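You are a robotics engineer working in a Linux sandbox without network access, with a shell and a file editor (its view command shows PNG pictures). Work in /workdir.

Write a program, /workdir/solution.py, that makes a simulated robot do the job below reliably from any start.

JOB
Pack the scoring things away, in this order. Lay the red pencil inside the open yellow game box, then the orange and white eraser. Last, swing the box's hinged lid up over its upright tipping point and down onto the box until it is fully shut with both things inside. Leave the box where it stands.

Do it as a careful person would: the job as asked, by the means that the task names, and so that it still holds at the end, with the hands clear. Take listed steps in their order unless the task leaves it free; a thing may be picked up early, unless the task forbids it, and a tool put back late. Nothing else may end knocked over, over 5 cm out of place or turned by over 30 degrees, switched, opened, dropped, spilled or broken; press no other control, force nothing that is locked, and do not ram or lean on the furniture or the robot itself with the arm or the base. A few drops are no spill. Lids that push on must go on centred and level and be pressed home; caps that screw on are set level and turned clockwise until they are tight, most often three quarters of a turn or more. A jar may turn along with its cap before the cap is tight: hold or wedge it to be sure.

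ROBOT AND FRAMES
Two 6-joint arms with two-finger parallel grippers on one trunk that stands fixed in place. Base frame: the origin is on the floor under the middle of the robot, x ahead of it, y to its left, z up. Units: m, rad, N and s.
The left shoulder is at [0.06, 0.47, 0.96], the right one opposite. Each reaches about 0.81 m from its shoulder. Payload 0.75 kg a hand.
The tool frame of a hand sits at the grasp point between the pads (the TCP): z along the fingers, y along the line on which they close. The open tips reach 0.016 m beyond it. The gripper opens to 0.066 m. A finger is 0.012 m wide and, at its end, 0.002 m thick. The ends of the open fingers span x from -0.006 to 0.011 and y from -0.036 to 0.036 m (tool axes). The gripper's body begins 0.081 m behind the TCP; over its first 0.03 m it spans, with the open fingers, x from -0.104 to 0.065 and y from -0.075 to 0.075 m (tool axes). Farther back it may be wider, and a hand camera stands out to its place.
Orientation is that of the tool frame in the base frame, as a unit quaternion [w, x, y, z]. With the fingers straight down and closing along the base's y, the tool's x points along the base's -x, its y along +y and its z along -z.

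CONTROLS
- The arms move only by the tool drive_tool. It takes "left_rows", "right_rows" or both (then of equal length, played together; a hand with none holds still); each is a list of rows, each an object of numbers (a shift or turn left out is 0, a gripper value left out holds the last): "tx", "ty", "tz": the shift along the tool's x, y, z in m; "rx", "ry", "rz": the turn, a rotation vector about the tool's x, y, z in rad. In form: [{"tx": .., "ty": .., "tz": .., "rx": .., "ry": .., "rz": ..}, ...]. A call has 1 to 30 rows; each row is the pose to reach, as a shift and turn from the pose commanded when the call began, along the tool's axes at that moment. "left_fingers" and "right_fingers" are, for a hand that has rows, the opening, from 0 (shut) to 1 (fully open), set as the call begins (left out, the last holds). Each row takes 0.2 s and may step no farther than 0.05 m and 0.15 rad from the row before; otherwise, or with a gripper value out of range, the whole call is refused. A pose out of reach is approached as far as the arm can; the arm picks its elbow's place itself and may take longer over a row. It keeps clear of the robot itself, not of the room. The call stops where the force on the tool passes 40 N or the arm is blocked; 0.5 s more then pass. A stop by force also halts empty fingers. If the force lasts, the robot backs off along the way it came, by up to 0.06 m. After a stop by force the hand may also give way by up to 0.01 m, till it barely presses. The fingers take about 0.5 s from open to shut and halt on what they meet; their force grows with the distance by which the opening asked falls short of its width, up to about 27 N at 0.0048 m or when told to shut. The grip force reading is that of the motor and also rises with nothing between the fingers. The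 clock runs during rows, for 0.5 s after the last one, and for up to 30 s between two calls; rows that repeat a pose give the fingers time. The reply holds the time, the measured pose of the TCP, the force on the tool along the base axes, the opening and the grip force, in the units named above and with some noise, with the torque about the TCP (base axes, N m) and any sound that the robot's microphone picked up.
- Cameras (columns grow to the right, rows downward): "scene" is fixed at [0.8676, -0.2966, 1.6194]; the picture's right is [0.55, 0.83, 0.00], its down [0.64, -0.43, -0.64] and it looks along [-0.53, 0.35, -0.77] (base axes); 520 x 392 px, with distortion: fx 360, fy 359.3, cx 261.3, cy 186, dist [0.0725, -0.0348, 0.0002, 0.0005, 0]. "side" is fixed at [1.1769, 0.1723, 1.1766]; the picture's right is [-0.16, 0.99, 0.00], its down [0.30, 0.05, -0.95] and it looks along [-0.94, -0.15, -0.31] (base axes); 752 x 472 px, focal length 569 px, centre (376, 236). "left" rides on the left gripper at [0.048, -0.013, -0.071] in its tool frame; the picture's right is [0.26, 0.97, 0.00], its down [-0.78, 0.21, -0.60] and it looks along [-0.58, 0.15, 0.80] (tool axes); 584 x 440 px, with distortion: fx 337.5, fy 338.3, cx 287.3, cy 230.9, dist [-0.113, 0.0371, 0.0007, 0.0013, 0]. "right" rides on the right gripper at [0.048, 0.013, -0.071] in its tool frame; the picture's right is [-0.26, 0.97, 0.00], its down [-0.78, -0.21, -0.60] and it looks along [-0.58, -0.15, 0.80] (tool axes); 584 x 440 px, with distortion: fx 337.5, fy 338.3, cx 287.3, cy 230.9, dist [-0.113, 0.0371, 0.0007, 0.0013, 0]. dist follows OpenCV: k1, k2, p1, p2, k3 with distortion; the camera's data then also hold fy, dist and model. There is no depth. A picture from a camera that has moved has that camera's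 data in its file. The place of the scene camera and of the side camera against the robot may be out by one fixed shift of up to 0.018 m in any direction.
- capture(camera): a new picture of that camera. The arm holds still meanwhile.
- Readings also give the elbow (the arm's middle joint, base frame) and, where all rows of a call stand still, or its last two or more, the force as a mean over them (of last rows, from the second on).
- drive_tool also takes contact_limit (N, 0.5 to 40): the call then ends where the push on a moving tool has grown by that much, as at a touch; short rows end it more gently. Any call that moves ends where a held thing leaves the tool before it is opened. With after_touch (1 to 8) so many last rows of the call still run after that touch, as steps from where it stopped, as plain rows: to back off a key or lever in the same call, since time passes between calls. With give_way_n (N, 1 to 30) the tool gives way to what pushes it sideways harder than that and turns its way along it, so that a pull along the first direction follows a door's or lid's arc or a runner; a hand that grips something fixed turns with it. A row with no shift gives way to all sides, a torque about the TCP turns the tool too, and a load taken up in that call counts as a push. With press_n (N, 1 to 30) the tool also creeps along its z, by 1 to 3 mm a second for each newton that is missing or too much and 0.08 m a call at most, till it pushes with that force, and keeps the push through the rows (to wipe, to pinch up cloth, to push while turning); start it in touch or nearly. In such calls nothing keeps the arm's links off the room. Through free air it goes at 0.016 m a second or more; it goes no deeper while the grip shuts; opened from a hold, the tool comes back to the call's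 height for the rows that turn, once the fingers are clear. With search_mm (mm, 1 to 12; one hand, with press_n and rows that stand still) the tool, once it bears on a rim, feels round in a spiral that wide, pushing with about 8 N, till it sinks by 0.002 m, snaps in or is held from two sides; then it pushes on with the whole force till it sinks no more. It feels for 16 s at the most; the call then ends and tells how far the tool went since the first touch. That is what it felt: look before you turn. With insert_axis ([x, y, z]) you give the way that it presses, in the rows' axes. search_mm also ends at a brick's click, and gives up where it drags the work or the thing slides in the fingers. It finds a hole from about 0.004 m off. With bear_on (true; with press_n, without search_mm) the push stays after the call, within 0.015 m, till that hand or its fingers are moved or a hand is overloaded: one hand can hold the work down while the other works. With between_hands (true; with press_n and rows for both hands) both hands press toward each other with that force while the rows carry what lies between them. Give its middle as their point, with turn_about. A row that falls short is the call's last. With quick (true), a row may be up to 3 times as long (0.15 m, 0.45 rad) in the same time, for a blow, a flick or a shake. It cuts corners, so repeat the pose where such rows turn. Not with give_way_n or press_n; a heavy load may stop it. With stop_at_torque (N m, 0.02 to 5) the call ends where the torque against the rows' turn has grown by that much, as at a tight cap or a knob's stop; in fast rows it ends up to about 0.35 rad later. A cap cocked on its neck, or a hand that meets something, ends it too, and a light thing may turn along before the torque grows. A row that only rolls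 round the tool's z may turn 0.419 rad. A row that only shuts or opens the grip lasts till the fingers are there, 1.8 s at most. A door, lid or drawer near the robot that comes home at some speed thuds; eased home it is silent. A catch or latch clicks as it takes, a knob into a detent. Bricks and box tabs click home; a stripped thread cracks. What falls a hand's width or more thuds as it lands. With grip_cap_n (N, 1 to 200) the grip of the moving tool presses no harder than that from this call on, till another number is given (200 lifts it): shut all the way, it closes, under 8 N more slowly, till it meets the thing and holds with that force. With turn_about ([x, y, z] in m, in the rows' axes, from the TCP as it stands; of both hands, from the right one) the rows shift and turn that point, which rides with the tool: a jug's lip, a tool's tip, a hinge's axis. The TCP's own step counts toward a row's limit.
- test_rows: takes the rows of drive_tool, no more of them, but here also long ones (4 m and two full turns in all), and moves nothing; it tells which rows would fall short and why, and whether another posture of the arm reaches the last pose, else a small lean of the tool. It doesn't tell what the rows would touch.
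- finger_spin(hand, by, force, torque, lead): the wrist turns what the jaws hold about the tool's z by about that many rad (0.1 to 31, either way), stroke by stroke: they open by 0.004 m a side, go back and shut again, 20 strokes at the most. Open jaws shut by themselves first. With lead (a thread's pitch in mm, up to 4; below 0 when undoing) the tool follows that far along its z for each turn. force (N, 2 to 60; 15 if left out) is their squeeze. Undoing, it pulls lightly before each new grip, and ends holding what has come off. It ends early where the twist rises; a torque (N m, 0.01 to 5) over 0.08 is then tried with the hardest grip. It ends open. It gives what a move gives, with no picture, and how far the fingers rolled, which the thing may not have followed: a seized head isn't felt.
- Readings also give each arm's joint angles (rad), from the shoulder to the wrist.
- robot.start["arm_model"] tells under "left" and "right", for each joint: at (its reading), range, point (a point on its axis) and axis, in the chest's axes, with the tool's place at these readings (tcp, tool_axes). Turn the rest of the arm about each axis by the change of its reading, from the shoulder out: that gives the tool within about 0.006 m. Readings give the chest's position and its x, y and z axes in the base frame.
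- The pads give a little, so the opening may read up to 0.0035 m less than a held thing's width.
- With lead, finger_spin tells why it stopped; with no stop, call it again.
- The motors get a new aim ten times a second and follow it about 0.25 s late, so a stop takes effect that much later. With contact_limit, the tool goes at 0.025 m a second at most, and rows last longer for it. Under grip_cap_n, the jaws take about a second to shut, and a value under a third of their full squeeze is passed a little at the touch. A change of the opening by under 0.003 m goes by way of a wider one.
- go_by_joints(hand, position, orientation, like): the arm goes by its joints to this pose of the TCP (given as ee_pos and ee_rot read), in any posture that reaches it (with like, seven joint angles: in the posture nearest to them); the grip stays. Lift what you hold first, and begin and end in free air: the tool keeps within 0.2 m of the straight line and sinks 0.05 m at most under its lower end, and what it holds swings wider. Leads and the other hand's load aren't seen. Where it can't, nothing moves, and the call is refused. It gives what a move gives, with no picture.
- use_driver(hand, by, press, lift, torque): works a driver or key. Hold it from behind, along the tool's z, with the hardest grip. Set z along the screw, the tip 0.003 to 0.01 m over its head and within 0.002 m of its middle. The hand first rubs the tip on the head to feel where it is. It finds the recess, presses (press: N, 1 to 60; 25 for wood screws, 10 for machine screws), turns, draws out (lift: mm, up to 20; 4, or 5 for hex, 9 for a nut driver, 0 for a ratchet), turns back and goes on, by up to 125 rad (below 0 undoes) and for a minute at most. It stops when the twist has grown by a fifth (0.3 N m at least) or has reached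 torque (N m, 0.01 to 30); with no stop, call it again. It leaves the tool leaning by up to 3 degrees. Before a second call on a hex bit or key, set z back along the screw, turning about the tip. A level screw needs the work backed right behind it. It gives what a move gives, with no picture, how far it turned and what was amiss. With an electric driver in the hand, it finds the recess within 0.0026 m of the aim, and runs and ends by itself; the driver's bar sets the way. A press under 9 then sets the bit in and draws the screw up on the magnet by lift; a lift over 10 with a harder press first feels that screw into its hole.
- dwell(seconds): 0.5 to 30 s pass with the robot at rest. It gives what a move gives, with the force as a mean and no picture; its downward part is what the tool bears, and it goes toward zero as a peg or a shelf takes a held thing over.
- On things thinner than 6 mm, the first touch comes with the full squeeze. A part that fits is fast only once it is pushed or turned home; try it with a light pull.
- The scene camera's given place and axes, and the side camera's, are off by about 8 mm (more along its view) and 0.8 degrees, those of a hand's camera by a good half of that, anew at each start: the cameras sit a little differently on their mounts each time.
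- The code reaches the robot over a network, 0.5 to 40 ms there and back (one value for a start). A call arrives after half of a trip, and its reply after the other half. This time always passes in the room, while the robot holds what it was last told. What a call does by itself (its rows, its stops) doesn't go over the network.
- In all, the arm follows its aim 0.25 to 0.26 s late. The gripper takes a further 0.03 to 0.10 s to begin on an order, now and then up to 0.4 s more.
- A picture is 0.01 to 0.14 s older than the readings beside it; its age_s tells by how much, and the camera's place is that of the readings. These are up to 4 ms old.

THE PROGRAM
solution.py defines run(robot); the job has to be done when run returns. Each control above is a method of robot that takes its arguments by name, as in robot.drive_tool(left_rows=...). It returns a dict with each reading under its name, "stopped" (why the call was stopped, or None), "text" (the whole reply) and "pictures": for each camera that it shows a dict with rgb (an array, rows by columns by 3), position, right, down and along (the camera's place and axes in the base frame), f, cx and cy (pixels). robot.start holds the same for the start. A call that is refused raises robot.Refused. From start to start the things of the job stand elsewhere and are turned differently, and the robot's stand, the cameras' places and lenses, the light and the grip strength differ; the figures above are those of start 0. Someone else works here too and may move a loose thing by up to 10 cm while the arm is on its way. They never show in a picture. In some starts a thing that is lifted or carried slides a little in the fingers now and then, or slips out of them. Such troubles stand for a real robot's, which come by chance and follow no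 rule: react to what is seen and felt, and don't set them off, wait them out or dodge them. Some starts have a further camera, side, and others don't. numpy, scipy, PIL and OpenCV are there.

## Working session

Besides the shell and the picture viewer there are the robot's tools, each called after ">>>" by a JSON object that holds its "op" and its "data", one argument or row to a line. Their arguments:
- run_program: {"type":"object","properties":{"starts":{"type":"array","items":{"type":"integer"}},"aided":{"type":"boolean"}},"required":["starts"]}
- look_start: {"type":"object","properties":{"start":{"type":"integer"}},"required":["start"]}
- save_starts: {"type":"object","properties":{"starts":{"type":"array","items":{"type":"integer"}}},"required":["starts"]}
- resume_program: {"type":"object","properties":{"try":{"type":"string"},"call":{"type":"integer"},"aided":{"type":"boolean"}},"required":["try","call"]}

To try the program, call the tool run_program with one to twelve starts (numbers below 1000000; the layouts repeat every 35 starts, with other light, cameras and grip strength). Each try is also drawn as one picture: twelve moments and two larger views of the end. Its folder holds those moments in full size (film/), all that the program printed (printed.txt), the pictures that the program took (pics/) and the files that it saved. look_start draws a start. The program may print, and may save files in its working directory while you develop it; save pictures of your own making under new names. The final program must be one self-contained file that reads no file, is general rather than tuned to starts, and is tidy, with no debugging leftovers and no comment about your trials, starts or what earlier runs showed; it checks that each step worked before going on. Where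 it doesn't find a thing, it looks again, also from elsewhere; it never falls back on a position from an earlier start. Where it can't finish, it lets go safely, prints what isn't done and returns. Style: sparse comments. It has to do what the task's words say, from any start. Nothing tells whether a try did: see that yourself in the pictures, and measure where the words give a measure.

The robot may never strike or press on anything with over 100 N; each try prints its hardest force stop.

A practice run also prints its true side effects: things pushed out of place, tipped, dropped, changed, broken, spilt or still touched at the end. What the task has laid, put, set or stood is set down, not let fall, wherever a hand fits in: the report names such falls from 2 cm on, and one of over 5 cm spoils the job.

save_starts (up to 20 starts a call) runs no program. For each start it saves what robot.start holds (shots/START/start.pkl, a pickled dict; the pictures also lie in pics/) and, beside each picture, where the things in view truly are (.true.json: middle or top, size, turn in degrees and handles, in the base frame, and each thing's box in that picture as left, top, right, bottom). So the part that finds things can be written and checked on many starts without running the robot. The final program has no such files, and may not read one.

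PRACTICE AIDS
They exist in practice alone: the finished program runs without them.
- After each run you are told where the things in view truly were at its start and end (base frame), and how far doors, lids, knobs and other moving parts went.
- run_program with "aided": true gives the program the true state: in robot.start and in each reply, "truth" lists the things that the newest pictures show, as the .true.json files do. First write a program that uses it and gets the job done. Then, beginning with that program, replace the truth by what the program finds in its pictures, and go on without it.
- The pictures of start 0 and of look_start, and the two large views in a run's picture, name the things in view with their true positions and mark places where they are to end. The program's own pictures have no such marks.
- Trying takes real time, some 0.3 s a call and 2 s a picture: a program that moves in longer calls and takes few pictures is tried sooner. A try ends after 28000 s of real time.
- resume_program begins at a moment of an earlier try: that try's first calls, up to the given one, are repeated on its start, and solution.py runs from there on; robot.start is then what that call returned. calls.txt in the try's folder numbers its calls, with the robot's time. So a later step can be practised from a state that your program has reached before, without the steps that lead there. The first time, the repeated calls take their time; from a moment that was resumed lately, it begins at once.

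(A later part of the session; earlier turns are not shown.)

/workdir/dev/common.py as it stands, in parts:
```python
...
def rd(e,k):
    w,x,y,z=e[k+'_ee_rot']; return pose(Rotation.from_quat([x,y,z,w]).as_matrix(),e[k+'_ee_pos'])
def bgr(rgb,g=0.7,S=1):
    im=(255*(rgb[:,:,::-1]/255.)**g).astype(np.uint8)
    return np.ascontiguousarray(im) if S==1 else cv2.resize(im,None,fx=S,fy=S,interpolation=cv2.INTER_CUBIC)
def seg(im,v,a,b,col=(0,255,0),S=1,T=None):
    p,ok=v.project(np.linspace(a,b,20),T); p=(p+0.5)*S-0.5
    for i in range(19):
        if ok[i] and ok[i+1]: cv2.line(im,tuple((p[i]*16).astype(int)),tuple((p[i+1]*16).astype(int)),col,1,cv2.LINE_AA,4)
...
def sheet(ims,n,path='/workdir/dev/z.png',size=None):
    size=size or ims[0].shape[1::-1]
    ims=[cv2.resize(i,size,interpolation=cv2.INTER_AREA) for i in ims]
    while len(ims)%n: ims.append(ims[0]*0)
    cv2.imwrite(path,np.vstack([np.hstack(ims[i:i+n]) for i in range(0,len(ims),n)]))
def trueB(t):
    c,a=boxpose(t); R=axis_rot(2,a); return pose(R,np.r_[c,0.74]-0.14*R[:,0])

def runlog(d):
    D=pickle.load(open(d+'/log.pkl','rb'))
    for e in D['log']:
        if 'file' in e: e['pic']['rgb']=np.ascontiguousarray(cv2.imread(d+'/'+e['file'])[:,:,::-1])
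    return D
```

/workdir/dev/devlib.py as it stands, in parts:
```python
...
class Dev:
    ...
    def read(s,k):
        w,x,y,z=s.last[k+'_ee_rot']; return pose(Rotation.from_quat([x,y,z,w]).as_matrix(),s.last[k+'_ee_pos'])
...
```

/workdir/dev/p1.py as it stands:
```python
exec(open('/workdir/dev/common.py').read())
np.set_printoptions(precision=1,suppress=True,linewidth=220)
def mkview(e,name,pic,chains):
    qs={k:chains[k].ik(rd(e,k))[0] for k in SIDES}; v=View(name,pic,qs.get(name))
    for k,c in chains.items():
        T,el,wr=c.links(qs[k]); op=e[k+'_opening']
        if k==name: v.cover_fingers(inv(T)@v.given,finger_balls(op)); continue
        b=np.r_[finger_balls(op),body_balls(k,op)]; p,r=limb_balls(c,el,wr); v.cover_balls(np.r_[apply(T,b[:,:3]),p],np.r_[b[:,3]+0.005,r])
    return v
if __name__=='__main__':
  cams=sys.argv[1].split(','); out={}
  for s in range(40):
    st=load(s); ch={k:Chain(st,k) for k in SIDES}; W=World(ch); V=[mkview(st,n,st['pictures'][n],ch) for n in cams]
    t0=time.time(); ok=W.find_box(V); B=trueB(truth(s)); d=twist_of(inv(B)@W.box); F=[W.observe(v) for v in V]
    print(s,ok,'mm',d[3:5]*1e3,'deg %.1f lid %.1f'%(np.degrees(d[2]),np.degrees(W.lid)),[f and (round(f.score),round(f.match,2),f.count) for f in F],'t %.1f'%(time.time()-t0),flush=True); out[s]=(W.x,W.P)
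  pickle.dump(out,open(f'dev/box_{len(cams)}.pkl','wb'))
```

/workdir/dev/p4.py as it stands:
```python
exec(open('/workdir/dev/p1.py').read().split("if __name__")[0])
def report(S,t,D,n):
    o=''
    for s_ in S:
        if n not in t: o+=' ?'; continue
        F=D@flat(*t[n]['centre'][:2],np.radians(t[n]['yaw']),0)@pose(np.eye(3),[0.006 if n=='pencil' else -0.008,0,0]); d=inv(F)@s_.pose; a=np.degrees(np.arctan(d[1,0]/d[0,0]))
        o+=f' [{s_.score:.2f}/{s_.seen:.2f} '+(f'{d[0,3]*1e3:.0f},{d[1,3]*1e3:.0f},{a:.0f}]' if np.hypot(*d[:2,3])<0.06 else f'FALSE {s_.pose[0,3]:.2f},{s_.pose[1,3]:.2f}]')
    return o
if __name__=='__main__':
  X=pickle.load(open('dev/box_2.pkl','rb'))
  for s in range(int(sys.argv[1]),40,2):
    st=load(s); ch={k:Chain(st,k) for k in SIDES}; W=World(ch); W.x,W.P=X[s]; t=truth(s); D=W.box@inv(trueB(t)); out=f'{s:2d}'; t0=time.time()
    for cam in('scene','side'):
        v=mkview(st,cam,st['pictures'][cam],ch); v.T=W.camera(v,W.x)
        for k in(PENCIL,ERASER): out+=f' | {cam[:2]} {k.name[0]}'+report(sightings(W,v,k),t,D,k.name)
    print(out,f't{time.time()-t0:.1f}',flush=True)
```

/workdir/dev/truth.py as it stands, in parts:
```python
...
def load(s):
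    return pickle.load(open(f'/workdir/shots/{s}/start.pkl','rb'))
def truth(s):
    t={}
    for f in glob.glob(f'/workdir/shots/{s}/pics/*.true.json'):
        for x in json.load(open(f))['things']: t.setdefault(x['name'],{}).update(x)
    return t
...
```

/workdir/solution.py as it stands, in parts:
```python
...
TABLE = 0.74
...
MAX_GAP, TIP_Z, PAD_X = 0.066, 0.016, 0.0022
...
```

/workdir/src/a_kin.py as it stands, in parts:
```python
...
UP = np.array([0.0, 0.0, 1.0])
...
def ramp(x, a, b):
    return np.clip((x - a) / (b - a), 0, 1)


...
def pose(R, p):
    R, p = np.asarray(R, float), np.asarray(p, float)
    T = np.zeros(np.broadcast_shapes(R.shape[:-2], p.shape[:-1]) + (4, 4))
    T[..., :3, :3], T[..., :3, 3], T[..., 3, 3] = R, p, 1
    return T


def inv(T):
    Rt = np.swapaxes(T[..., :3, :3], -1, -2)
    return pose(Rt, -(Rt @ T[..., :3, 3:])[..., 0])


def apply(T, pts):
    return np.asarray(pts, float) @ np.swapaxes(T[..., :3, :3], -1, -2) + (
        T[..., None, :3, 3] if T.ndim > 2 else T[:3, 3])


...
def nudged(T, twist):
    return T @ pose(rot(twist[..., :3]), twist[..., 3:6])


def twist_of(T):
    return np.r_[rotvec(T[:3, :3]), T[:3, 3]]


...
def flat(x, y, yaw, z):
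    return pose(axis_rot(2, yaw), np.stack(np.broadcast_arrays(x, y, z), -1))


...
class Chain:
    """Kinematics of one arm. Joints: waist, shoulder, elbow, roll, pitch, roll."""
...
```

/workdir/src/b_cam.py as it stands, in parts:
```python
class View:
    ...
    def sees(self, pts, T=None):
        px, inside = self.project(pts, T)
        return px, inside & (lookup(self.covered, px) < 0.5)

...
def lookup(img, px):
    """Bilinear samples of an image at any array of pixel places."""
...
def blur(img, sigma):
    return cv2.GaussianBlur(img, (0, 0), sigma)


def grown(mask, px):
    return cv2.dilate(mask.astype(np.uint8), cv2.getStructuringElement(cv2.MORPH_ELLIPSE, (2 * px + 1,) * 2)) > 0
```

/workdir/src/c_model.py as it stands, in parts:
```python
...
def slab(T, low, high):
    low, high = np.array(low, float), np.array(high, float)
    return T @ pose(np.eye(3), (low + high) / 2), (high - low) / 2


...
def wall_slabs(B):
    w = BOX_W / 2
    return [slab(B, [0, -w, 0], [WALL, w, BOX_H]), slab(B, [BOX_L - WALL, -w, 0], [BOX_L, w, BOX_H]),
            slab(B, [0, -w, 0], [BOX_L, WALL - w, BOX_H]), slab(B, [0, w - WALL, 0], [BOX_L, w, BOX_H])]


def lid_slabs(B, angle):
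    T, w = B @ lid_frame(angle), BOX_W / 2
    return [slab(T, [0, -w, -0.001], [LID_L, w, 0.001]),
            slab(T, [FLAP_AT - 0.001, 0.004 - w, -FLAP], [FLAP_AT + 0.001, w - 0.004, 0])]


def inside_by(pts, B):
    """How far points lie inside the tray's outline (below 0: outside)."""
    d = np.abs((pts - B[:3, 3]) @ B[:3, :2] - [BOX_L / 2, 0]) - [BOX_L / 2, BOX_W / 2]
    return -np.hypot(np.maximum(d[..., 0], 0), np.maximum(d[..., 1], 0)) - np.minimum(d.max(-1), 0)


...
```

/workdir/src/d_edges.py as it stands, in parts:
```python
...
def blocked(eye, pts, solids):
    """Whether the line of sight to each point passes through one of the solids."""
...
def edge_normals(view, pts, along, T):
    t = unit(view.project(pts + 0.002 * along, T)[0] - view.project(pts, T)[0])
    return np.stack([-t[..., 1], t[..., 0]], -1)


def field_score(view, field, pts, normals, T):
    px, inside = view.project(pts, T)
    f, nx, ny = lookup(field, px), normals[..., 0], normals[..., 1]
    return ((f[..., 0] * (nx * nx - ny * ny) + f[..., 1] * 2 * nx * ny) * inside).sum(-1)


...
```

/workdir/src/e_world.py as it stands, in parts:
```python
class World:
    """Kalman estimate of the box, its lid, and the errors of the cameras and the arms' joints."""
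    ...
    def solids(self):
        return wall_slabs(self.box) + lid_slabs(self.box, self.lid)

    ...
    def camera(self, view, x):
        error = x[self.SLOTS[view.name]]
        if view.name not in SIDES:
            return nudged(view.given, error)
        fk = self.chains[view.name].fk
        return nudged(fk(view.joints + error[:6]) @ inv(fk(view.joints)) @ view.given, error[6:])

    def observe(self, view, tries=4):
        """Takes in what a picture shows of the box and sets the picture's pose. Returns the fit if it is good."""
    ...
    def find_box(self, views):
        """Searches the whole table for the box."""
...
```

```bash
cd /workdir; cat > src/f_things.py <<'EOF'


# size is the whole thing, with room for its uneven ends; paint is its red or orange part.
Kind = namedtuple("Kind", "name size paint orange openings held")
PENCIL = Kind("pencil", (0.184, 0.008, 0.008), (0.138, 0.0075, 0.007), False, (0.036, 0.024), (0.0025, 0.011))
ERASER = Kind("eraser", (0.078, 0.022, 0.012), (0.04, 0.022, 0.012), True, (0.05, 0.038), (0.008, 0.032))
Sighting = namedtuple("Sighting", "pose score seen")


def ground(world, xy):
    return TABLE + FLOOR * (inside_by(np.r_[xy[:2], 0], world.box) > 0)


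def level_grid(centre, half, step):
    x, y = (np.arange(-round(h / step), round(h / step) + 1) * step for h in half)
    return np.stack(np.broadcast_arrays(x[:, None], y, 0), -1) + centre


def background(img, radius):
    return cv2.medianBlur(np.clip(img * 80 + 100, 0, 255).astype(np.uint8), 2 * radius + 1) / np.float32(80) - 1.25


def mean_over(img, shape):
    return cv2.filter2D(img, -1, (shape / max(shape.sum(), 1)).astype(np.float32), borderType=cv2.BORDER_CONSTANT)


def match_paint(world, view, kind, centre, half, step, yaws, count=1):
    """Slides the thing's outline over a top view of the red or orange in a picture."""
    eye, centre = view.T[:3, 3], np.r_[centre[:2], ground(world, centre)]
    distance, pts = np.linalg.norm(eye - centre), level_grid(centre, half, step)
    px, seen = view.sees(pts)
    seen &= ~blocked(eye, pts, wall_slabs(world.box) + [(T, h + 0.002) for T, h in lid_slabs(world.box, world.lid)])
    r, g, b = np.moveaxis(lookup(view.log, px), -1, 0)
    excess = r - g - background(np.where(seen, r - g, 0.1), int(0.045 / step))
    red = ramp(excess, 0.06, 0.26 if kind.orange else 0.26 - 0.1 * min(distance, 1))
    if kind.orange:
        paint = red * ramp((g - b) / np.maximum(r - g, 0.2), 0.3, 0.55)
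    else:
        paint = red * ramp((g - b - background(g - b, int(0.03 / step))) / np.maximum(excess, 0.15), 0.9, 0.5)
    # Printed things have other colours close by.
    printed = grown(seen & ((r - g < -0.2) | (g - b < -0.25)), round(0.008 / step))
    inner = (seen * (paint - 0.3) / 0.7).astype(np.float32)
    outer = (seen * np.maximum(2.5 * red, 1.5 * printed)).astype(np.float32)
    length, width, height = kind.paint
    patch = level_grid(centre, [length / 2 + 0.05] * 2, step)
    blurred = round((0.002 + distance * 0.006) / step)
    shapes = [blocked(eye, patch, [slab(flat(*centre[:2], yaw, centre[2]), [-length / 2, -width / 2, -1e-4],
                                        [length / 2, width / 2, height])]) for yaw in yaws]
    scores = np.array([mean_over(inner, s) - mean_over(outer, grown(s, blurred + round(0.024 / step)) & ~grown(s, blurred))
                       for s in shapes])
    scores -= 0.05 * np.linalg.norm(pts - centre, axis=-1)
    found = []
    for _ in range(count):
        k, i, j = np.unravel_index(scores.argmax(), scores.shape)
        found.append(Sighting(flat(*pts[i, j, :2], yaws[k], centre[2]), scores[k, i, j],
                              mean_over(seen.astype(np.float32), shapes[k])[i, j]))
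        scores[:, np.linalg.norm(pts - pts[i, j], axis=-1) < 0.6 * kind.size[0]] = -1
    return found


def sightings(world, view, kind, centre=(0.5, 0.0), half=(0.38, 0.64)):
    """Where a picture shows the thing, best first."""
    found = []
    for rough in match_paint(world, view, kind, centre, half, 0.003, np.arange(0, np.pi, np.pi / 30), 2):
        if rough.score > 0.1:
            yaw = np.arctan2(rough.pose[1, 0], rough.pose[0, 0])
            turns = np.arange(0, np.pi, np.pi / 45) if kind.orange else np.linspace(-0.16, 0.16, 13)
            found += match_paint(world, view, kind, rough.pose[:3, 3], [kind.paint[0] / 2 + 0.05] * 2, 0.0015, yaw + turns)
    return sorted((s for s in found if s.score > max(0.3, 0.5 * s.seen)), key=lambda s: -s.score)
EOF
(OMP_NUM_THREADS=1 python dev/p4.py 0 > dev/o1.txt 2>&1 &  OMP_NUM_THREADS=1 python dev/p4.py 1 > dev/o2.txt 2>&1; wait); cat dev/o1.txt dev/o2.txt | sort -n
```

```text
 0 | sc p [0.96/1.00 -0,-1,-1] | sc e [0.85/1.00 -4,-4,0] | si p [0.87/1.00 4,-3,-1] | si e [0.74/1.00 -1,-1,-2] t2.8
 1 | sc p [0.94/1.00 3,-1,-1] | sc e [0.85/1.00 2,-4,1] | si p [0.71/0.89 3,4,-1] | si e [0.74/1.00 -6,-1,-7] t3.2
 2 | sc p [0.96/1.00 1,-0,-0] | sc e [0.78/1.00 7,-5,-5] | si p [0.92/1.00 3,-4,-0] | si e [0.69/1.00 3,-2,1] t2.4
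 3 | sc p [0.96/1.00 1,4,0] | sc e [0.89/1.00 -2,2,-1] | si p [0.88/1.00 1,4,0] | si e [0.86/1.00 2,3,-1] t3.3
 4 | sc p [0.95/1.00 7,3,0] | sc e [0.83/1.00 1,-3,-2] | si p [0.94/1.00 5,7,0] | si e [0.85/1.00 -1,-1,-0] t3.1
 5 | sc p [0.96/1.00 3,-3,-0] | sc e [0.90/1.00 2,1,1] | si p [0.91/1.00 -2,-3,-0] | si e [0.70/1.00 2,-1,-11] t2.8
 6 | sc p [0.96/1.00 1,3,-0] | sc e [0.94/1.00 -3,1,-1] | si p [0.93/1.00 -1,4,1] | si e [0.74/1.00 -5,3,-5] t3.0
 7 | sc p [0.93/1.00 2,-7,0] | sc e | si p [0.83/1.00 -1,-3,0] | si e [0.83/1.00 -7,2,1] t2.9
 8 | sc p [0.97/1.00 -4,-3,0] | sc e [0.96/1.00 -0,0,0] | si p [0.87/1.00 -1,-1,0] | si e [0.85/1.00 -2,-1,-8] t3.4
 9 | sc p [0.89/1.00 -11,2,0] | sc e [0.70/1.00 -7,1,-1] | si p [0.81/1.00 -4,2,-1] | si e [0.70/1.00 2,3,9] t2.7
10 | sc p [0.95/1.00 5,-2,-0] | sc e [0.92/1.00 -5,-2,-2] | si p [0.36/0.57 -24,-2,-0] | si e [0.66/1.00 -6,1,-8] t3.0
11 | sc p [0.96/1.00 -9,0,-1] [0.33/0.47 FALSE 0.77,-0.10] | sc e [0.81/1.00 4,-4,1] | si p [0.90/1.00 -3,-4,1] | si e [0.66/1.00 3,-3,1] t2.8
12 | sc p [0.63/0.84 -27,-1,-1] | sc e [0.93/1.00 -5,-3,2] | si p [0.38/0.51 -6,-4,-1] [0.35/0.39 FALSE 0.63,-0.44] | si e [0.84/1.00 -3,1,0] t2.9
13 | sc p | sc e [0.96/1.00 -3,1,1] | si p [0.64/1.00 -1,0,2] | si e [0.88/1.00 -6,7,-9] t3.2
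14 | sc p [0.83/1.00 -4,2,-1] | sc e [0.73/1.00 -9,-1,8] | si p [0.62/0.95 -26,3,-3] [0.36/0.47 FALSE 0.84,-0.17] | si e [0.79/1.00 -3,1,-4] t2.9
15 | sc p [0.96/1.00 -0,4,1] [0.33/0.35 FALSE 0.66,-0.58] | sc e [0.80/1.00 2,2,-6] | si p [0.86/1.00 -4,2,-1] | si e [0.76/1.00 -1,4,-6] t2.8
16 | sc p [0.96/1.00 0,5,-0] | sc e [0.78/1.00 0,-3,-5] | si p [0.84/1.00 6,3,-0] | si e [0.77/0.85 -2,-5,13] t3.1
17 | sc p | sc e [0.87/1.00 -4,-2,4] | si p [0.77/0.96 -0,4,0] | si e [0.90/1.00 -5,-1,2] t2.7
18 | sc p [0.92/1.00 -1,3,-0] | sc e [0.69/1.00 -3,-4,-2] | si p [0.80/1.00 -4,5,-0] | si e [0.74/1.00 -0,-3,26] t3.2
19 | sc p [0.95/1.00 -4,-7,-0] | sc e [0.73/1.00 -7,4,-7] | si p [0.89/1.00 -25,-3,1] | si e [0.72/1.00 -10,1,-29] t3.1
20 | sc p [0.90/1.00 5,2,-0] [0.57/1.00 FALSE 0.88,0.63] | sc e [0.83/1.00 -9,3,3] | si p [0.80/1.00 1,-2,-0] | si e [0.75/1.00 -17,2,-23] t3.5
21 | sc p [0.81/1.00 -5,-2,0] | sc e [0.83/1.00 -2,1,-2] [0.52/1.00 FALSE 0.17,-0.42] | si p [0.69/1.00 -0,2,-0] | si e [0.70/1.00 -8,6,-32] t3.5
22 | sc p [0.91/1.00 3,3,-1] | sc e [0.87/1.00 0,4,-3] | si p [0.73/1.00 1,1,1] | si e [0.80/1.00 -4,4,7] t3.1
23 | sc p [0.93/1.00 -0,4,-1] | sc e [0.79/1.00 -7,-1,1] | si p [0.92/1.00 -1,1,1] | si e [0.76/1.00 -2,-3,-1] t2.9
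24 | sc p [0.71/1.00 5,5,-0] | sc e [0.96/1.00 -1,-3,1] [0.72/1.00 FALSE 0.16,-0.29] | si p [0.87/1.00 1,5,-0] | si e [0.73/1.00 -7,-2,-3] t3.2
25 | sc p [0.96/1.00 3,-1,0] | sc e [0.95/1.00 -2,-5,2] | si p [0.93/1.00 6,2,0] | si e [0.71/1.00 1,0,-2] t2.9
26 | sc p [0.94/1.00 5,2,1] | sc e [0.93/1.00 -1,2,1] | si p [0.85/1.00 -1,1,1] | si e [0.63/1.00 10,2,21] t3.0
27 | sc p [0.72/0.84 1,6,-1] | sc e [0.58/1.00 -2,2,8] | si p [0.87/1.00 -5,4,0] | si e [0.75/1.00 -3,1,2] t2.5
28 | sc p [0.94/1.00 -0,4,-1] | sc e [0.95/1.00 -7,-1,2] | si p [0.78/1.00 6,1,0] | si e [0.53/1.00 -22,1,-2] t2.9
29 | sc p [0.95/1.00 3,-1,1] | sc e [0.69/1.00 -8,3,-4] | si p [0.81/1.00 10,-1,-1] | si e [0.94/1.00 -3,0,2] t2.9
30 | sc p [0.97/1.00 3,-6,-0] | sc e [0.74/1.00 -7,3,-2] | si p [0.93/1.00 7,-2,-0] | si e [0.75/1.00 -5,-0,0] t2.9
31 | sc p [0.91/1.00 -1,-4,0] | sc e [0.79/1.00 -7,3,-2] | si p [0.90/1.00 -6,-2,0] | si e [0.74/1.00 -12,4,-14] t2.6
32 | sc p [0.96/1.00 2,-7,-0] | sc e [0.76/1.00 1,-5,-3] | si p [0.92/1.00 -2,-0,-0] | si e [0.79/1.00 -2,0,-3] t2.5
33 | sc p [0.88/1.00 3,-3,-0] | sc e [0.57/0.68 2,0,4] | si p [0.72/1.00 9,-5,-2] | si e [0.64/1.00 -8,-2,-14] t3.1
34 | sc p [0.84/1.00 -1,2,0] | sc e [0.86/1.00 5,2,4] | si p [0.93/1.00 -3,3,0] | si e [0.95/1.00 -1,3,0] t3.0
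35 | sc p [0.97/1.00 5,-2,-0] | sc e [0.90/1.00 -3,-4,1] | si p [0.91/1.00 -1,-1,-0] | si e [0.65/1.00 -8,-2,13] t2.9
36 | sc p [0.97/1.00 2,4,-0] | sc e [0.89/1.00 -4,-1,-0] | si p [0.86/1.00 2,1,-0] | si e [0.75/1.00 3,-4,-8] t3.3
37 | sc p [0.97/1.00 2,-6,-0] | sc e [0.77/1.00 7,-5,-1] | si p [0.88/1.00 0,-6,-0] | si e t2.8
38 | sc p [0.89/1.00 2,4,0] [0.58/0.75 FALSE 0.64,-0.13] | sc e [0.89/1.00 1,2,-3] | si p [0.89/1.00 FALSE 0.73,-0.59] [0.69/0.87 -4,5,2] | si e [0.85/0.97 -3,-0,-11] t2.8
39 | sc p [0.96/1.00 7,4,0] [0.52/0.56 7,4,0] | sc e [0.78/1.00 2,-4,-5] | si p [0.93/1.00 6,2,0] | si e [0.81/1.00 -1,0,1] t2.8
```

```bash
cd /workdir; cat > dev/p5.py <<'EOF'
exec(open('/workdir/dev/p4.py').read().split("if __name__=='__main__':\n  X")[0])
for run in sys.argv[1:]:
    L=runlog('runs/'+run); s=int(run.split('start')[1]); st=L['start']; ch={k:Chain(st,k) for k in SIDES}; W=World(ch); t=truth(s); B=trueB(t)
    W.find_box([mkview(st,'scene',st['pictures']['scene'],ch)]); ims=[]; cnt={'left':0,'right':0}
    for i,e in enumerate(L['log']):
        if e['cam'] in cnt:
            cnt[e['cam']]+=1
            if cnt[e['cam']]>8: continue
        v=mkview(e,e['cam'],e['pic'],ch); t0=time.time(); f=W.observe(v); t1=time.time(); d=twist_of(inv(B)@W.box); D=W.box@inv(B)
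        out=f"{s} {i} {e['cam'][:2]} {e['tag']} box {d[3:5]*1e3} {np.degrees(d[2]):.1f} lid {np.degrees(W.lid):.1f} fit {f and (round(f.score),round(float(f.match),2),f.count)}"
        for k in(PENCIL,ERASER):
            p=apply(D,t[k.name]['centre']); vis=v.sees(p[None])[1][0] and not blocked(v.T[:3,3],p[None],W.solids())[0]
            out+=f" | {k.name[0]}{'*' if vis else ''}"+report(sightings(W,v,k,p[:2],(0.16,0.16)),t,D,k.name)
        print(out,f't {t1-t0:.1f} {time.time()-t1:.1f}',flush=True)
        im=bgr(v.rgb); im[v.covered>0,1]=120; ims.append(im)
    sheet(ims[:16],4,size=(486,366),path=f'dev/z{s}.png')
EOF
(OMP_NUM_THREADS=1 python dev/p5.py 007_start0 007_start12 007_start14 > dev/o1.txt 2>&1 &  OMP_NUM_THREADS=1 python dev/p5.py 007_start16 007_start26 008_start23 > dev/o2.txt 2>&1; wait); cat dev/o1.txt dev/o2.txt
```

```text
0 0 le big box [ 6.2 -0.9] 0.7 lid 149.1 fit (69, 0.76, 152) | p* [0.36/0.70 -22,2,1] | e* t 0.1 0.5
0 1 le big box [ 6.2 -2.7] 0.3 lid 150.4 fit (147, 0.75, 334) | p* [0.47/0.89 9,-2,1] | e* [0.86/1.00 1,0,1] t 0.2 0.5
0 2 le big box [ 6.3 -2.2] 0.3 lid 150.0 fit (70, 0.82, 137) | p* | e t 0.1 0.3
0 3 le big box [ 6.1 -1.1] 0.3 lid 150.0 fit (128, 0.79, 263) | p* [0.73/0.96 6,4,-0] | e t 0.2 0.3
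0 4 le big box [ 6.1 -0.7] 0.3 lid 150.1 fit (63, 0.71, 154) | p* [0.59/0.85 9,6,1] | e t 0.1 0.3
0 5 le big box [5.5 0.4] 0.2 lid 150.0 fit (90, 0.77, 192) | p | e* [0.79/1.00 -7,-2,1] t 0.1 0.4
0 6 le big box [6.2 0.1] 0.2 lid 149.8 fit (74, 0.81, 148) | p | e t 0.1 0.2
0 7 le big box [6.1 0.1] 0.2 lid 150.0 fit (121, 0.78, 251) | p* [0.63/1.00 13,-0,1] | e t 0.2 0.3
0 21 ri big box [ 5.3 -0.7] 0.1 lid 150.0 fit (32, 0.76, 72) | p | e t 0.1 0.2
0 22 ri big box [ 5.1 -0.6] 0.2 lid 149.7 fit (132, 0.84, 247) | p | e* [0.63/1.00 -7,0,-1] t 0.2 0.4
0 23 ri big box [5.3 0. ] 0.2 lid 149.7 fit (103, 0.8, 205) | p | e t 0.1 0.3
0 24 ri big box [ 5.2 -0.2] 0.2 lid 149.8 fit (139, 0.82, 267) | p | e* [0.69/1.00 -6,-4,11] t 0.2 0.4
0 25 ri big box [ 5.  -0.1] 0.1 lid 149.8 fit (118, 0.86, 210) | p | e* [0.64/1.00 -7,-2,5] t 0.1 0.4
0 26 ri small box [ 5.4 -0. ] 0.2 lid 149.8 fit (108, 0.87, 191) | p | e* [0.63/1.00 -7,-2,5] t 0.1 0.4
0 27 ri big box [ 5.4 -0. ] 0.2 lid 149.8 fit (86, 0.83, 164) | p | e t 0.1 0.2
0 28 ri big box [5.4 0.1] 0.2 lid 149.8 fit (61, 0.82, 118) | p | e* [0.61/0.96 -17,-2,1] t 0.1 0.4
0 43 sc None box [5.3 0. ] 0.2 lid 149.8 fit (202, 0.83, 382) | p* [0.97/1.00 -0,-2,-0] | e* [0.85/1.00 -4,-4,-1] t 0.2 0.5
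12 0 le big box [-7.7 -4.9] 0.4 lid 149.5 fit (94, 0.82, 183) | p | e t 0.1 0.3
12 1 le big box [-8.6 -2. ] 0.4 lid 149.5 fit (136, 0.74, 309) | p | e t 0.2 0.5
12 2 le big box [-7.9 -2.3] 0.3 lid 149.6 fit (89, 0.83, 168) | p | e t 0.1 0.2
12 3 le big box [-7.8 -3.3] 0.3 lid 149.5 fit (134, 0.87, 238) | p* [0.68/0.85 -5,-7,-0] | e t 0.1 0.3
12 4 le big box [-6.1 -4. ] 0.2 lid 149.5 fit (78, 0.85, 143) | p | e t 0.1 0.2
12 5 le small box [-5.3 -4.4] 0.2 lid 149.4 fit (106, 0.84, 199) | p* [0.50/0.68 -1,-1,1] | e t 0.1 0.3
12 6 le big box [-5.5 -4.5] 0.2 lid 149.5 fit (127, 0.8, 256) | p* | e* [0.87/0.97 -3,-2,1] t 0.2 0.5
12 7 le big box [-5.1 -4.6] 0.2 lid 149.6 fit (105, 0.83, 198) | p* | e t 0.1 0.3
12 21 ri big box [-4.3 -1.9] 0.0 lid 149.7 fit (69, 0.87, 124) | p | e [0.50/0.79 -9,0,43] t 0.1 0.4
12 22 ri big box [-4.4 -2.5] 0.0 lid 149.6 fit (189, 0.84, 351) | p | e* [0.58/1.00 -7,1,9] t 0.2 0.4
12 23 ri big box [-4.5 -2.5] 0.1 lid 149.7 fit (69, 0.82, 134) | p | e* [0.71/1.00 -6,-2,7] t 0.1 0.4
12 24 ri big box [-4.4 -2.4] 0.0 lid 149.6 fit (71, 0.78, 148) | p | e t 0.1 0.2
12 25 ri big box [-4.4 -3.6] 0.1 lid 149.6 fit (33, 0.8, 69) | p | e t 0.1 0.2
12 26 ri small box [-4.3 -3. ] 0.0 lid 149.6 fit (70, 0.8, 139) | p | e t 0.1 0.2
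12 27 ri big box [-3.9 -3. ] -0.0 lid 149.7 fit (150, 0.72, 364) | p* | e* [0.65/1.00 -16,2,1] t 0.2 0.5
12 28 ri big box [-3.8 -3.4] -0.0 lid 149.8 fit (96, 0.81, 189) | p | e t 0.1 0.3
12 43 sc None box [-3.9 -3.5] 0.0 lid 149.7 fit (175, 0.8, 350) | p* [0.64/0.84 -27,-1,-0] | e* [0.92/1.00 -4,-3,3] t 0.2 0.7
14 0 le big box [-2.7  2.2] 0.8 lid 149.8 fit (66, 0.8, 143) | p | e t 0.1 0.2
14 1 le big box [-0.8  4.5] 0.9 lid 149.7 fit (119, 0.82, 230) | p | e t 0.1 0.2
14 2 le big box [0.6 3.2] 0.6 lid 149.6 fit (89, 0.83, 169) | p | e t 0.1 0.2
14 3 le big box [1.6 3. ] 0.5 lid 149.7 fit (151, 0.85, 278) | p | e* [0.64/1.00 -7,2,-8] t 0.1 0.4
14 4 le big box [1.2 3.2] 0.5 lid 149.6 fit (82, 0.83, 156) | p | e t 0.1 0.2
14 5 le big box [1.3 3.3] 0.6 lid 149.6 fit (103, 0.85, 187) | p | e* [0.63/1.00 -9,2,-8] t 0.1 0.4
14 6 le big box [1. 4.] 0.6 lid 149.5 fit (76, 0.79, 160) | p | e* t 0.1 0.4
14 7 le big box [0.9 3.4] 0.6 lid 149.8 fit (90, 0.67, 250) | p | e t 0.1 0.2
14 20 ri big box [1.4 2.9] 0.7 lid 149.8 fit (68, 0.81, 134) | p | e t 0.1 0.2
14 21 ri big box [1.7 2.3] 0.7 lid 149.9 fit (92, 0.82, 179) | p | e t 0.1 0.4
14 22 ri big box [0.9 3.4] 0.6 lid 149.8 fit (62, 0.78, 131) | p | e* t 0.1 0.4
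14 23 ri big box [0.8 3.4] 0.6 lid 149.8 fit (111, 0.81, 216) | p | e t 0.1 0.2
14 24 ri big box [1.1 2.7] 0.6 lid 149.7 fit (76, 0.83, 146) | p | e t 0.1 0.2
14 25 ri small box [1.5 2.1] 0.7 lid 149.7 fit (81, 0.82, 158) | p | e t 0.1 0.2
14 26 ri big box [1.5 2. ] 0.7 lid 149.7 fit (140, 0.84, 260) | p | e t 0.1 0.2
14 27 ri big box [1.8 1.8] 0.7 lid 149.7 fit (121, 0.82, 235) | p | e* [0.58/1.00 -6,3,-8] t 0.1 0.4
14 42 sc None box [1.8 1.8] 0.7 lid 149.8 fit (185, 0.83, 352) | p* [0.82/1.00 -2,2,-1] | e* [0.74/1.00 -8,-1,8] t 0.2 0.5
16 0 le big box [ 8.5 -8.3] 0.4 lid 149.7 fit (36, 0.58, 136) | p | e t 0.1 0.2
16 1 le big box [ -1.6 -16.1] 0.4 lid 149.9 fit (37, 0.72, 100) | p | e t 0.1 0.2
16 2 le big box [ -4.2 -17.6] 0.3 lid 149.9 fit (49, 0.71, 129) | p | e t 0.1 0.2
16 3 le big box [  4.3 -11.9] 0.4 lid 149.8 fit (100, 0.73, 271) | p | e t 0.2 0.2
16 4 le big box [  3.3 -11.1] 0.4 lid 149.7 fit (77, 0.84, 149) | p | e t 0.1 0.2
16 5 le small box [  2.7 -10.9] 0.4 lid 149.7 fit (71, 0.84, 136) | p | e t 0.1 0.2
16 6 le big box [ 3.6 -8.3] 0.0 lid 149.6 fit (130, 0.76, 291) | p* [0.84/1.00 -3,1,-1] | e t 0.2 0.3
16 7 le big box [ 4.  -7.8] 0.0 lid 149.7 fit (84, 0.8, 169) | p | e t 0.1 0.2
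16 22 ri big box [ 3.5 -4.6] 0.3 lid 149.7 fit (37, 0.65, 120) | p | e t 0.1 0.2
16 23 ri big box [0.4 0.6] 1.0 lid 149.5 fit (126, 0.73, 330) | p* [0.44/0.55 9,-6,-1] | e t 0.2 0.3
16 24 ri big box [ 0.5 -0.3] 1.0 lid 149.5 fit (50, 0.71, 126) | p | e t 0.1 0.2
16 25 ri big box [0.3 0.4] 1.0 lid 149.6 fit (53, 0.59, 191) | p | e t 0.1 0.2
16 26 ri big box [0.5 0.2] 0.9 lid 149.5 fit (51, 0.63, 170) | p | e t 0.1 0.2
16 27 ri small box [0.7 0.2] 0.9 lid 149.5 fit (47, 0.69, 157) | p | e t 0.1 0.2
16 28 ri big box [0.4 2. ] 1.2 lid 149.6 fit (73, 0.66, 232) | p | e t 0.2 0.2
16 29 ri big box [0.1 1.9] 1.1 lid 149.6 fit (90, 0.76, 206) | p | e t 0.1 0.2
16 44 sc None box [0.4 2. ] 1.0 lid 149.6 fit (199, 0.87, 352) | p* [0.96/1.00 -1,4,-1] | e* [0.78/1.00 2,-2,-5] t 0.2 0.5
26 0 le big box [-2.9 -7.6] 0.1 lid 149.0 fit (32, 0.71, 86) | p | e t 0.1 0.2
26 1 le big box [-5.3 -4.7] 0.4 lid 150.1 fit (142, 0.85, 268) | p | e [0.42/0.58 -0,1,1] t 0.2 0.4
26 2 le big box [-7.  -1.9] 0.1 lid 149.9 fit (62, 0.88, 109) | p | e* [0.64/1.00 4,-1,-1] t 0.1 0.4
26 3 le big box [-6.  -3.5] 0.2 lid 149.9 fit (61, 0.75, 139) | p | e* [0.82/1.00 1,-2,1] t 0.1 0.4
26 4 le big box [-5.1 -3.1] 0.2 lid 150.0 fit (72, 0.81, 141) | p | e t 0.1 0.2
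26 5 le small box [-4.6 -2.9] 0.2 lid 150.1 fit (89, 0.81, 175) | p | e t 0.1 0.2
26 6 le big box [-6.4 -2.1] -0.0 lid 149.8 fit (88, 0.78, 186) | p | e* [0.78/1.00 -1,-1,3] t 0.1 0.4
26 7 le big box [-6.4 -2.1] -0.0 lid 149.8 fit (72, 0.86, 128) | p | e t 0.1 0.2
26 22 ri big box [-6.2 -2.5] -0.1 lid 149.8 fit (65, 0.74, 158) | p | e* [0.72/0.94 8,-1,-1] t 0.1 0.4
26 23 ri big box [-5.9 -0.1] 0.1 lid 149.8 fit (89, 0.78, 189) | p | e* [0.49/0.89 0,-1,-29] t 0.1 0.5
26 24 ri big box [-5.7 -0.8] 0.1 lid 149.9 fit (61, 0.77, 131) | p | e* [0.77/1.00 2,-0,-1] t 0.1 0.4
26 25 ri big box [-6.  -0.2] -0.0 lid 150.0 fit (104, 0.72, 254) | p | e t 0.1 0.4
26 26 ri big box [-5.8  0.1] 0.0 lid 150.0 fit (63, 0.85, 114) | p | e* [0.66/0.77 13,-0,1] t 0.1 0.4
26 27 ri small box [-5.5  1.1] 0.1 lid 149.9 fit (44, 0.77, 94) | p | e t 0.1 0.2
26 28 ri big box [-5.3  1.7] 0.3 lid 149.9 fit (145, 0.85, 266) | p | e* [0.76/1.00 2,3,1] t 0.2 0.4
26 29 ri big box [-5.5  1.5] 0.2 lid 149.9 fit (83, 0.8, 167) | p | e t 0.1 0.2
26 44 sc None box [-5.5  1.6] 0.2 lid 149.8 fit (221, 0.88, 380) | p* [0.94/1.00 5,2,0] | e* [0.93/1.00 -2,2,3] t 0.2 0.5
23 0 ri hover box [ 0.  -0.9] -0.4 lid 148.7 fit None | p* [0.77/1.00 -26,4,2] | e t 0.1 0.3
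23 1 ri near box [ 0.  -0.9] -0.4 lid 148.7 fit None | p* [0.33/0.48 FALSE 0.38,-0.29] | e t 0.1 0.3
23 2 ri low box [ 0.  -0.9] -0.4 lid 148.7 fit None | p* | e t 0.1 0.3
23 3 ri touch box [ 0.  -0.9] -0.4 lid 148.7 fit None | p* | e t 0.1 0.2
23 4 ri shut box [ 0.  -0.9] -0.4 lid 148.7 fit None | p* | e t 0.1 0.2
23 5 ri lifted box [ 0.  -0.9] -0.4 lid 148.7 fit None | p* [0.49/0.66 FALSE 0.39,-0.30] | e t 0.1 0.4
23 6 si lifted box [-2.5  0.6] -0.4 lid 148.9 fit (186, 0.77, 400) | p* [0.80/1.00 FALSE 0.38,-0.29] | e* [0.75/1.00 1,-4,-1] t 0.2 0.7
23 7 sc lifted box [-1.5  0.3] -0.4 lid 148.9 fit (190, 0.8, 382) | p* [0.46/0.69 FALSE 0.40,-0.31] | e* [0.81/1.00 -8,-2,-1] t 0.2 0.7
23 8 le hover box [-3.5  0.9] -0.3 lid 148.9 fit (69, 0.76, 154) | p | e* [0.94/1.00 -4,-2,1] t 0.2 0.5
23 9 le near box [-2.7  1.4] -0.3 lid 148.9 fit (24, 0.7, 62) | p | e* [0.90/1.00 -2,-3,-1] t 0.1 0.5
23 10 le low box [-2.7  1.4] -0.3 lid 148.9 fit None | p | e* [0.87/0.99 -2,-3,1] t 0.1 0.5
23 11 le touch box [-2.9  1.1] -0.3 lid 148.9 fit (10, 0.6, 34) | p | e* [0.86/0.99 -2,-3,1] t 0.1 0.4
23 12 le shut box [-2.9  1.1] -0.3 lid 148.9 fit None | p | e* [0.59/0.73 -2,-3,-7] t 0.1 0.4
23 13 le lifted box [-2.7  1.1] -0.3 lid 148.9 fit (18, 0.63, 53) | p | e* [0.53/1.00 4,10,85] t 0.1 0.4
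23 14 si lifted box [-2.7  1. ] -0.3 lid 149.0 fit (142, 0.77, 304) | p* [0.83/1.00 FALSE 0.38,-0.29] | e* t 0.2 0.5
23 15 sc lifted box [-2.4  0.9] -0.3 lid 149.1 fit (190, 0.8, 382) | p* [0.96/1.00 FALSE 0.38,-0.30] | e* t 0.2 0.3
```

View /workdir/dev/z23.png

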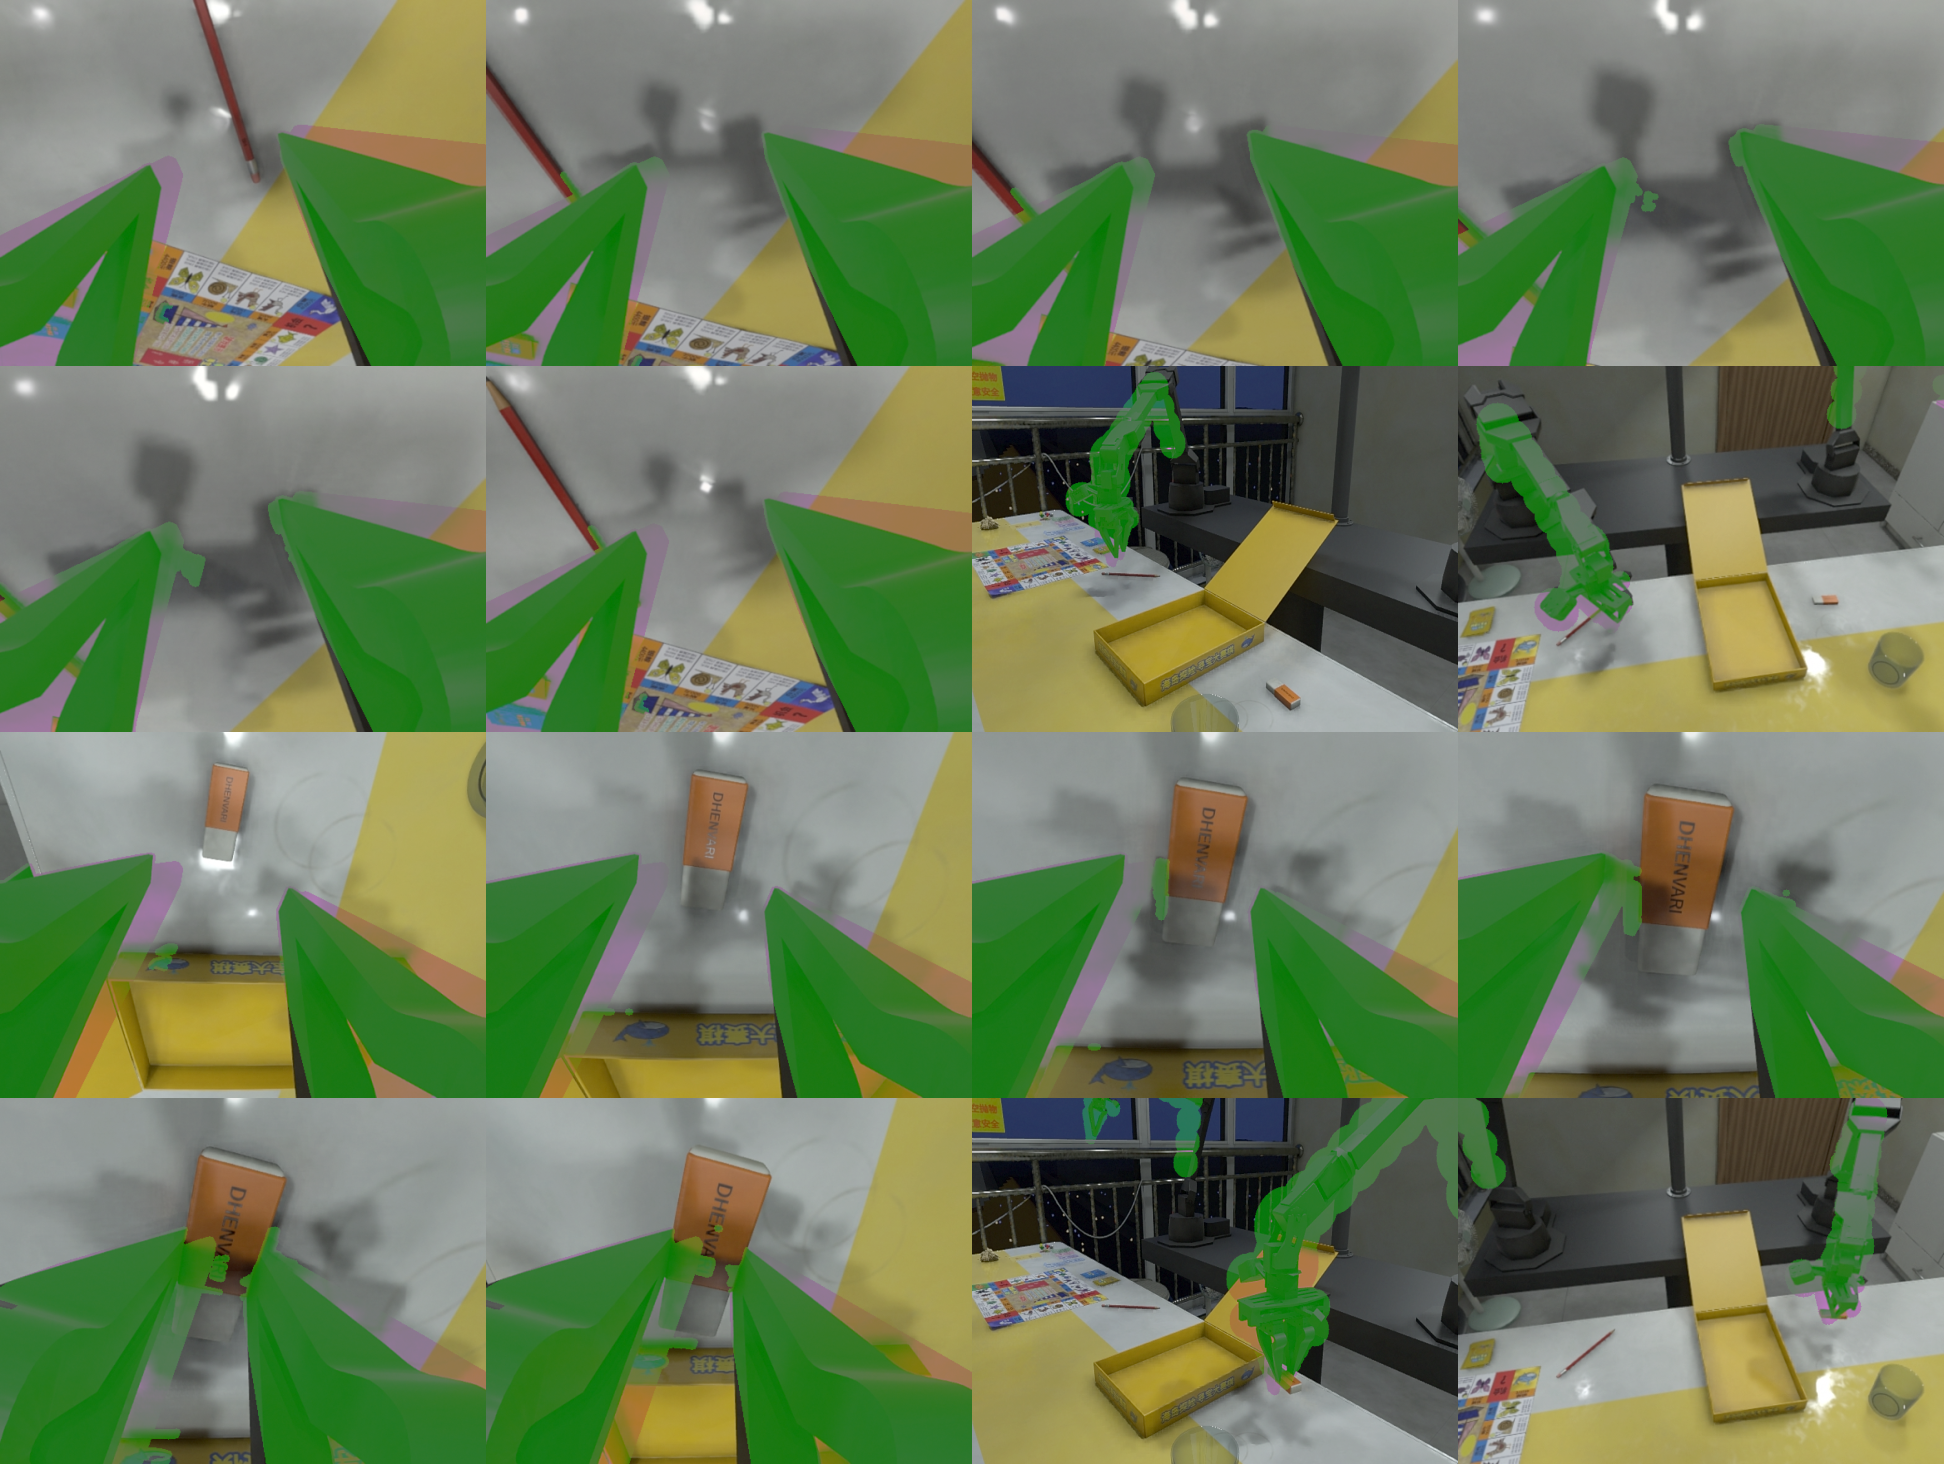

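```bash
cd /workdir; sed -i 's/(0.138, 0.0075, 0.007)/(0.158, 0.0075, 0.007)/' src/f_things.py; sed -i "s/0.006 if n=='pencil'/-0.006 if n=='pencil'/" dev/p4.py
cat > dev/p6.py <<'EOF'
exec(open('/workdir/dev/p1.py').read().split("if __name__")[0])
from scipy.optimize import minimize
np.set_printoptions(precision=2,suppress=True,linewidth=220)
C=[]
for s in (0,12,14,16,23,26):
    L=runlog(f'runs/007_start{s}'); st=L['start']; ch={k:Chain(st,k) for k in SIDES}; W=World(ch); W.find_box([mkview(st,n,st['pictures'][n],ch) for n in('scene','side')])
    for e in L['log']:
        if e['tag']!='fingers': W.observe(mkview(e,e['cam'],e['pic'],ch),2)
    for k in SIDES:
        E=[e for e in L['log'] if e['cam']==k and e[k+'_opening']>0.06]; v=mkview(E[0],k,E[0]['pic'],ch)
        v.mean=np.mean([blur(np.log(e['pic']['rgb'].astype(np.float32)+20),0.7).max(-1) for e in E],0); v.rgb=np.mean([e['pic']['rgb'] for e in E],0).astype(np.uint8)
        v.M0=inv(rd(E[0],k))@v.given; v.M=nudged(v.M0,W.x[W.SLOTS[k][6:]]); C.append(v); print(s,k,W.x[W.SLOTS[k]]*1e3,flush=True)
pickle.dump([dict(v.__dict__) for v in C],open('dev/fing.pkl','wb'))
ims=[]
for v in C:
    im=bgr(v.rgb)
    for s in(1,-1):
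        g=0.033
        seg(im,v,[PAD_X-0.004,s*(g+0.0024),TIP_Z],[PAD_X-0.004-0.0115,s*(g+0.0024+0.0125),TIP_Z-0.034],T=v.M)
        seg(im,v,[PAD_X+0.004,s*g,TIP_Z],[PAD_X+0.004+0.0115,s*(g+0.0035),TIP_Z-0.034],T=v.M,col=(0,0,255))
    ims.append(im[100:400])
sheet(ims,3)
EOF
cat > dev/p7.py <<'EOF'
exec(open('/workdir/dev/p1.py').read().split("if __name__")[0])
X=pickle.load(open('dev/box_2.pkl','rb'))
def fld(view):
    gx, gy = cv2.Sobel(view.log, -1, 1, 0, scale=0.125), cv2.Sobel(view.log, -1, 0, 1, scale=0.125)
    xx, yy, xy = (gx * gx).sum(-1), (gy * gy).sum(-1), (gx * gy).sum(-1)
    return (np.stack([xx - yy, 2 * xy], -1) / (xx + yy + 0.04 ** 2)[..., None]).astype(np.float32)
a=np.arange(0,6.28,0.2); U=np.c_[np.cos(a),np.sin(a),0*a]; Tn=np.cross(UP,U)
for s,g in ((0,(0.68,0.3)),(11,(0.57,0.3)),(7,(0.58,0.25)),(23,(0.62,0.34)),(30,(0.56,0.32)),(33,(0.5,0.23)),(15,(0.66,0.42)),(16,(0.66,0.18))):
    st=load(s); ch={k:Chain(st,k) for k in SIDES}; W=World(ch); W.x,W.P=X[s]; V=[mkview(st,n,st['pictures'][n],ch) for n in('scene','side')]
    for v in V: v.T=W.camera(v,W.x); v.F=blur(fld(v),1.0)
    xy=level_grid(np.r_[g,TABLE],(0.06,0.06),0.003).reshape(-1,3); out={}
    for h in np.r_[0,np.arange(0.06,0.14,0.005)]:
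        for r in np.arange(0.026,0.048,0.002):
            P=xy[:,None]+r*U+[0,0,h]; out[h,r]=sum(field_score(v,v.F,P,edge_normals(v,P,Tn,v.T),v.T) for v in V)
    best=max((k for k in out if k[0]>0),key=lambda k:out[k].max()); i=out[best].argmax(); b=max((k for k in out if k[0]==0),key=lambda k:out[k][i])
    print(s,np.round(best,3).tolist(),out[best].max().round(1),xy[i].round(3).tolist(),np.round(b,3).tolist(),out[b][i].round(1),flush=True)
EOF
(OMP_NUM_THREADS=1 python dev/p6.py > dev/o1.txt 2>&1 &  OMP_NUM_THREADS=1 python dev/p7.py > dev/o2.txt 2>&1; wait); cat dev/o1.txt dev/o2.txt
```

```text
0 left [ 14.9   -5.43   1.9  -33.69  -7.96  49.94   8.68   1.32   2.56   2.13   0.32  -6.13]
0 right [ -3.97  -0.28  -1.48  15.45 -20.97 -36.82   6.76   3.49   0.94   2.14  -0.2   -1.43]
12 left [  0.69   3.94  -7.5  -12.9  -12.51  11.21   3.16  -1.93  -1.15   1.67   0.77  -7.3 ]
12 right [  3.04   8.95 -11.26 -22.49   0.43  10.95  -8.21  -0.63   0.28  -2.28   0.25  -1.62]
14 left [  5.48   3.95  -2.64   7.63  31.22 -51.1   -4.48   8.3    4.28   1.28   1.77  -8.77]
14 right [  2.86  -5.31   3.48  18.32 -11.43  33.61  -6.46   0.75   1.66   0.98   3.02   0.95]
16 left [  8.2   -1.1   -6.45   1.1   24.89  33.37  -1.66  -1.27  -0.59   7.01   5.02 -15.46]
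16 right [  6.79 -10.22   8.74  10.28 -37.2   30.73   0.7    3.75   3.89  -0.88   1.82 -14.88]
23 left [-26.77   1.     3.09  70.35 -13.79  15.26 -13.84   3.89   2.69   6.78  -2.14   1.51]
23 right [-0.96  3.13 -5.94 10.7   3.93 23.83  2.04  6.71  5.03  6.91 -3.43 -1.62]
26 left [-11.66   4.11  -2.92  83.05  67.48  28.03  -2.6    2.21   2.32   1.69  -1.6   -3.74]
26 right [-19.3  -10.59  -5.91  95.14  20.56  14.41   5.75  -1.37  -0.84   3.09  -2.37  -1.3 ]
0 [0.09, 0.04] 35.6 [0.668, 0.297, 0.74] [0.0, 0.03] 24.9
11 [0.09, 0.04] 35.9 [0.567, 0.312, 0.74] [0.0, 0.032] 20.4
7 [0.095, 0.04] 31.4 [0.625, 0.271, 0.74] [0.0, 0.032] 20.9
23 [0.095, 0.04] 32.8 [0.626, 0.352, 0.74] [0.0, 0.028] 23.6
30 [0.095, 0.04] 29.2 [0.587, 0.299, 0.74] [0.0, 0.026] 23.0
33 [0.06, 0.028] 28.8 [0.5, 0.203, 0.74] [0.0, 0.026] 1.9
15 [0.095, 0.038] 26.4 [0.678, 0.393, 0.74] [0.0, 0.028] 21.4
16 [0.095, 0.04] 36.5 [0.672, 0.192, 0.74] [0.0, 0.026] 28.2
```

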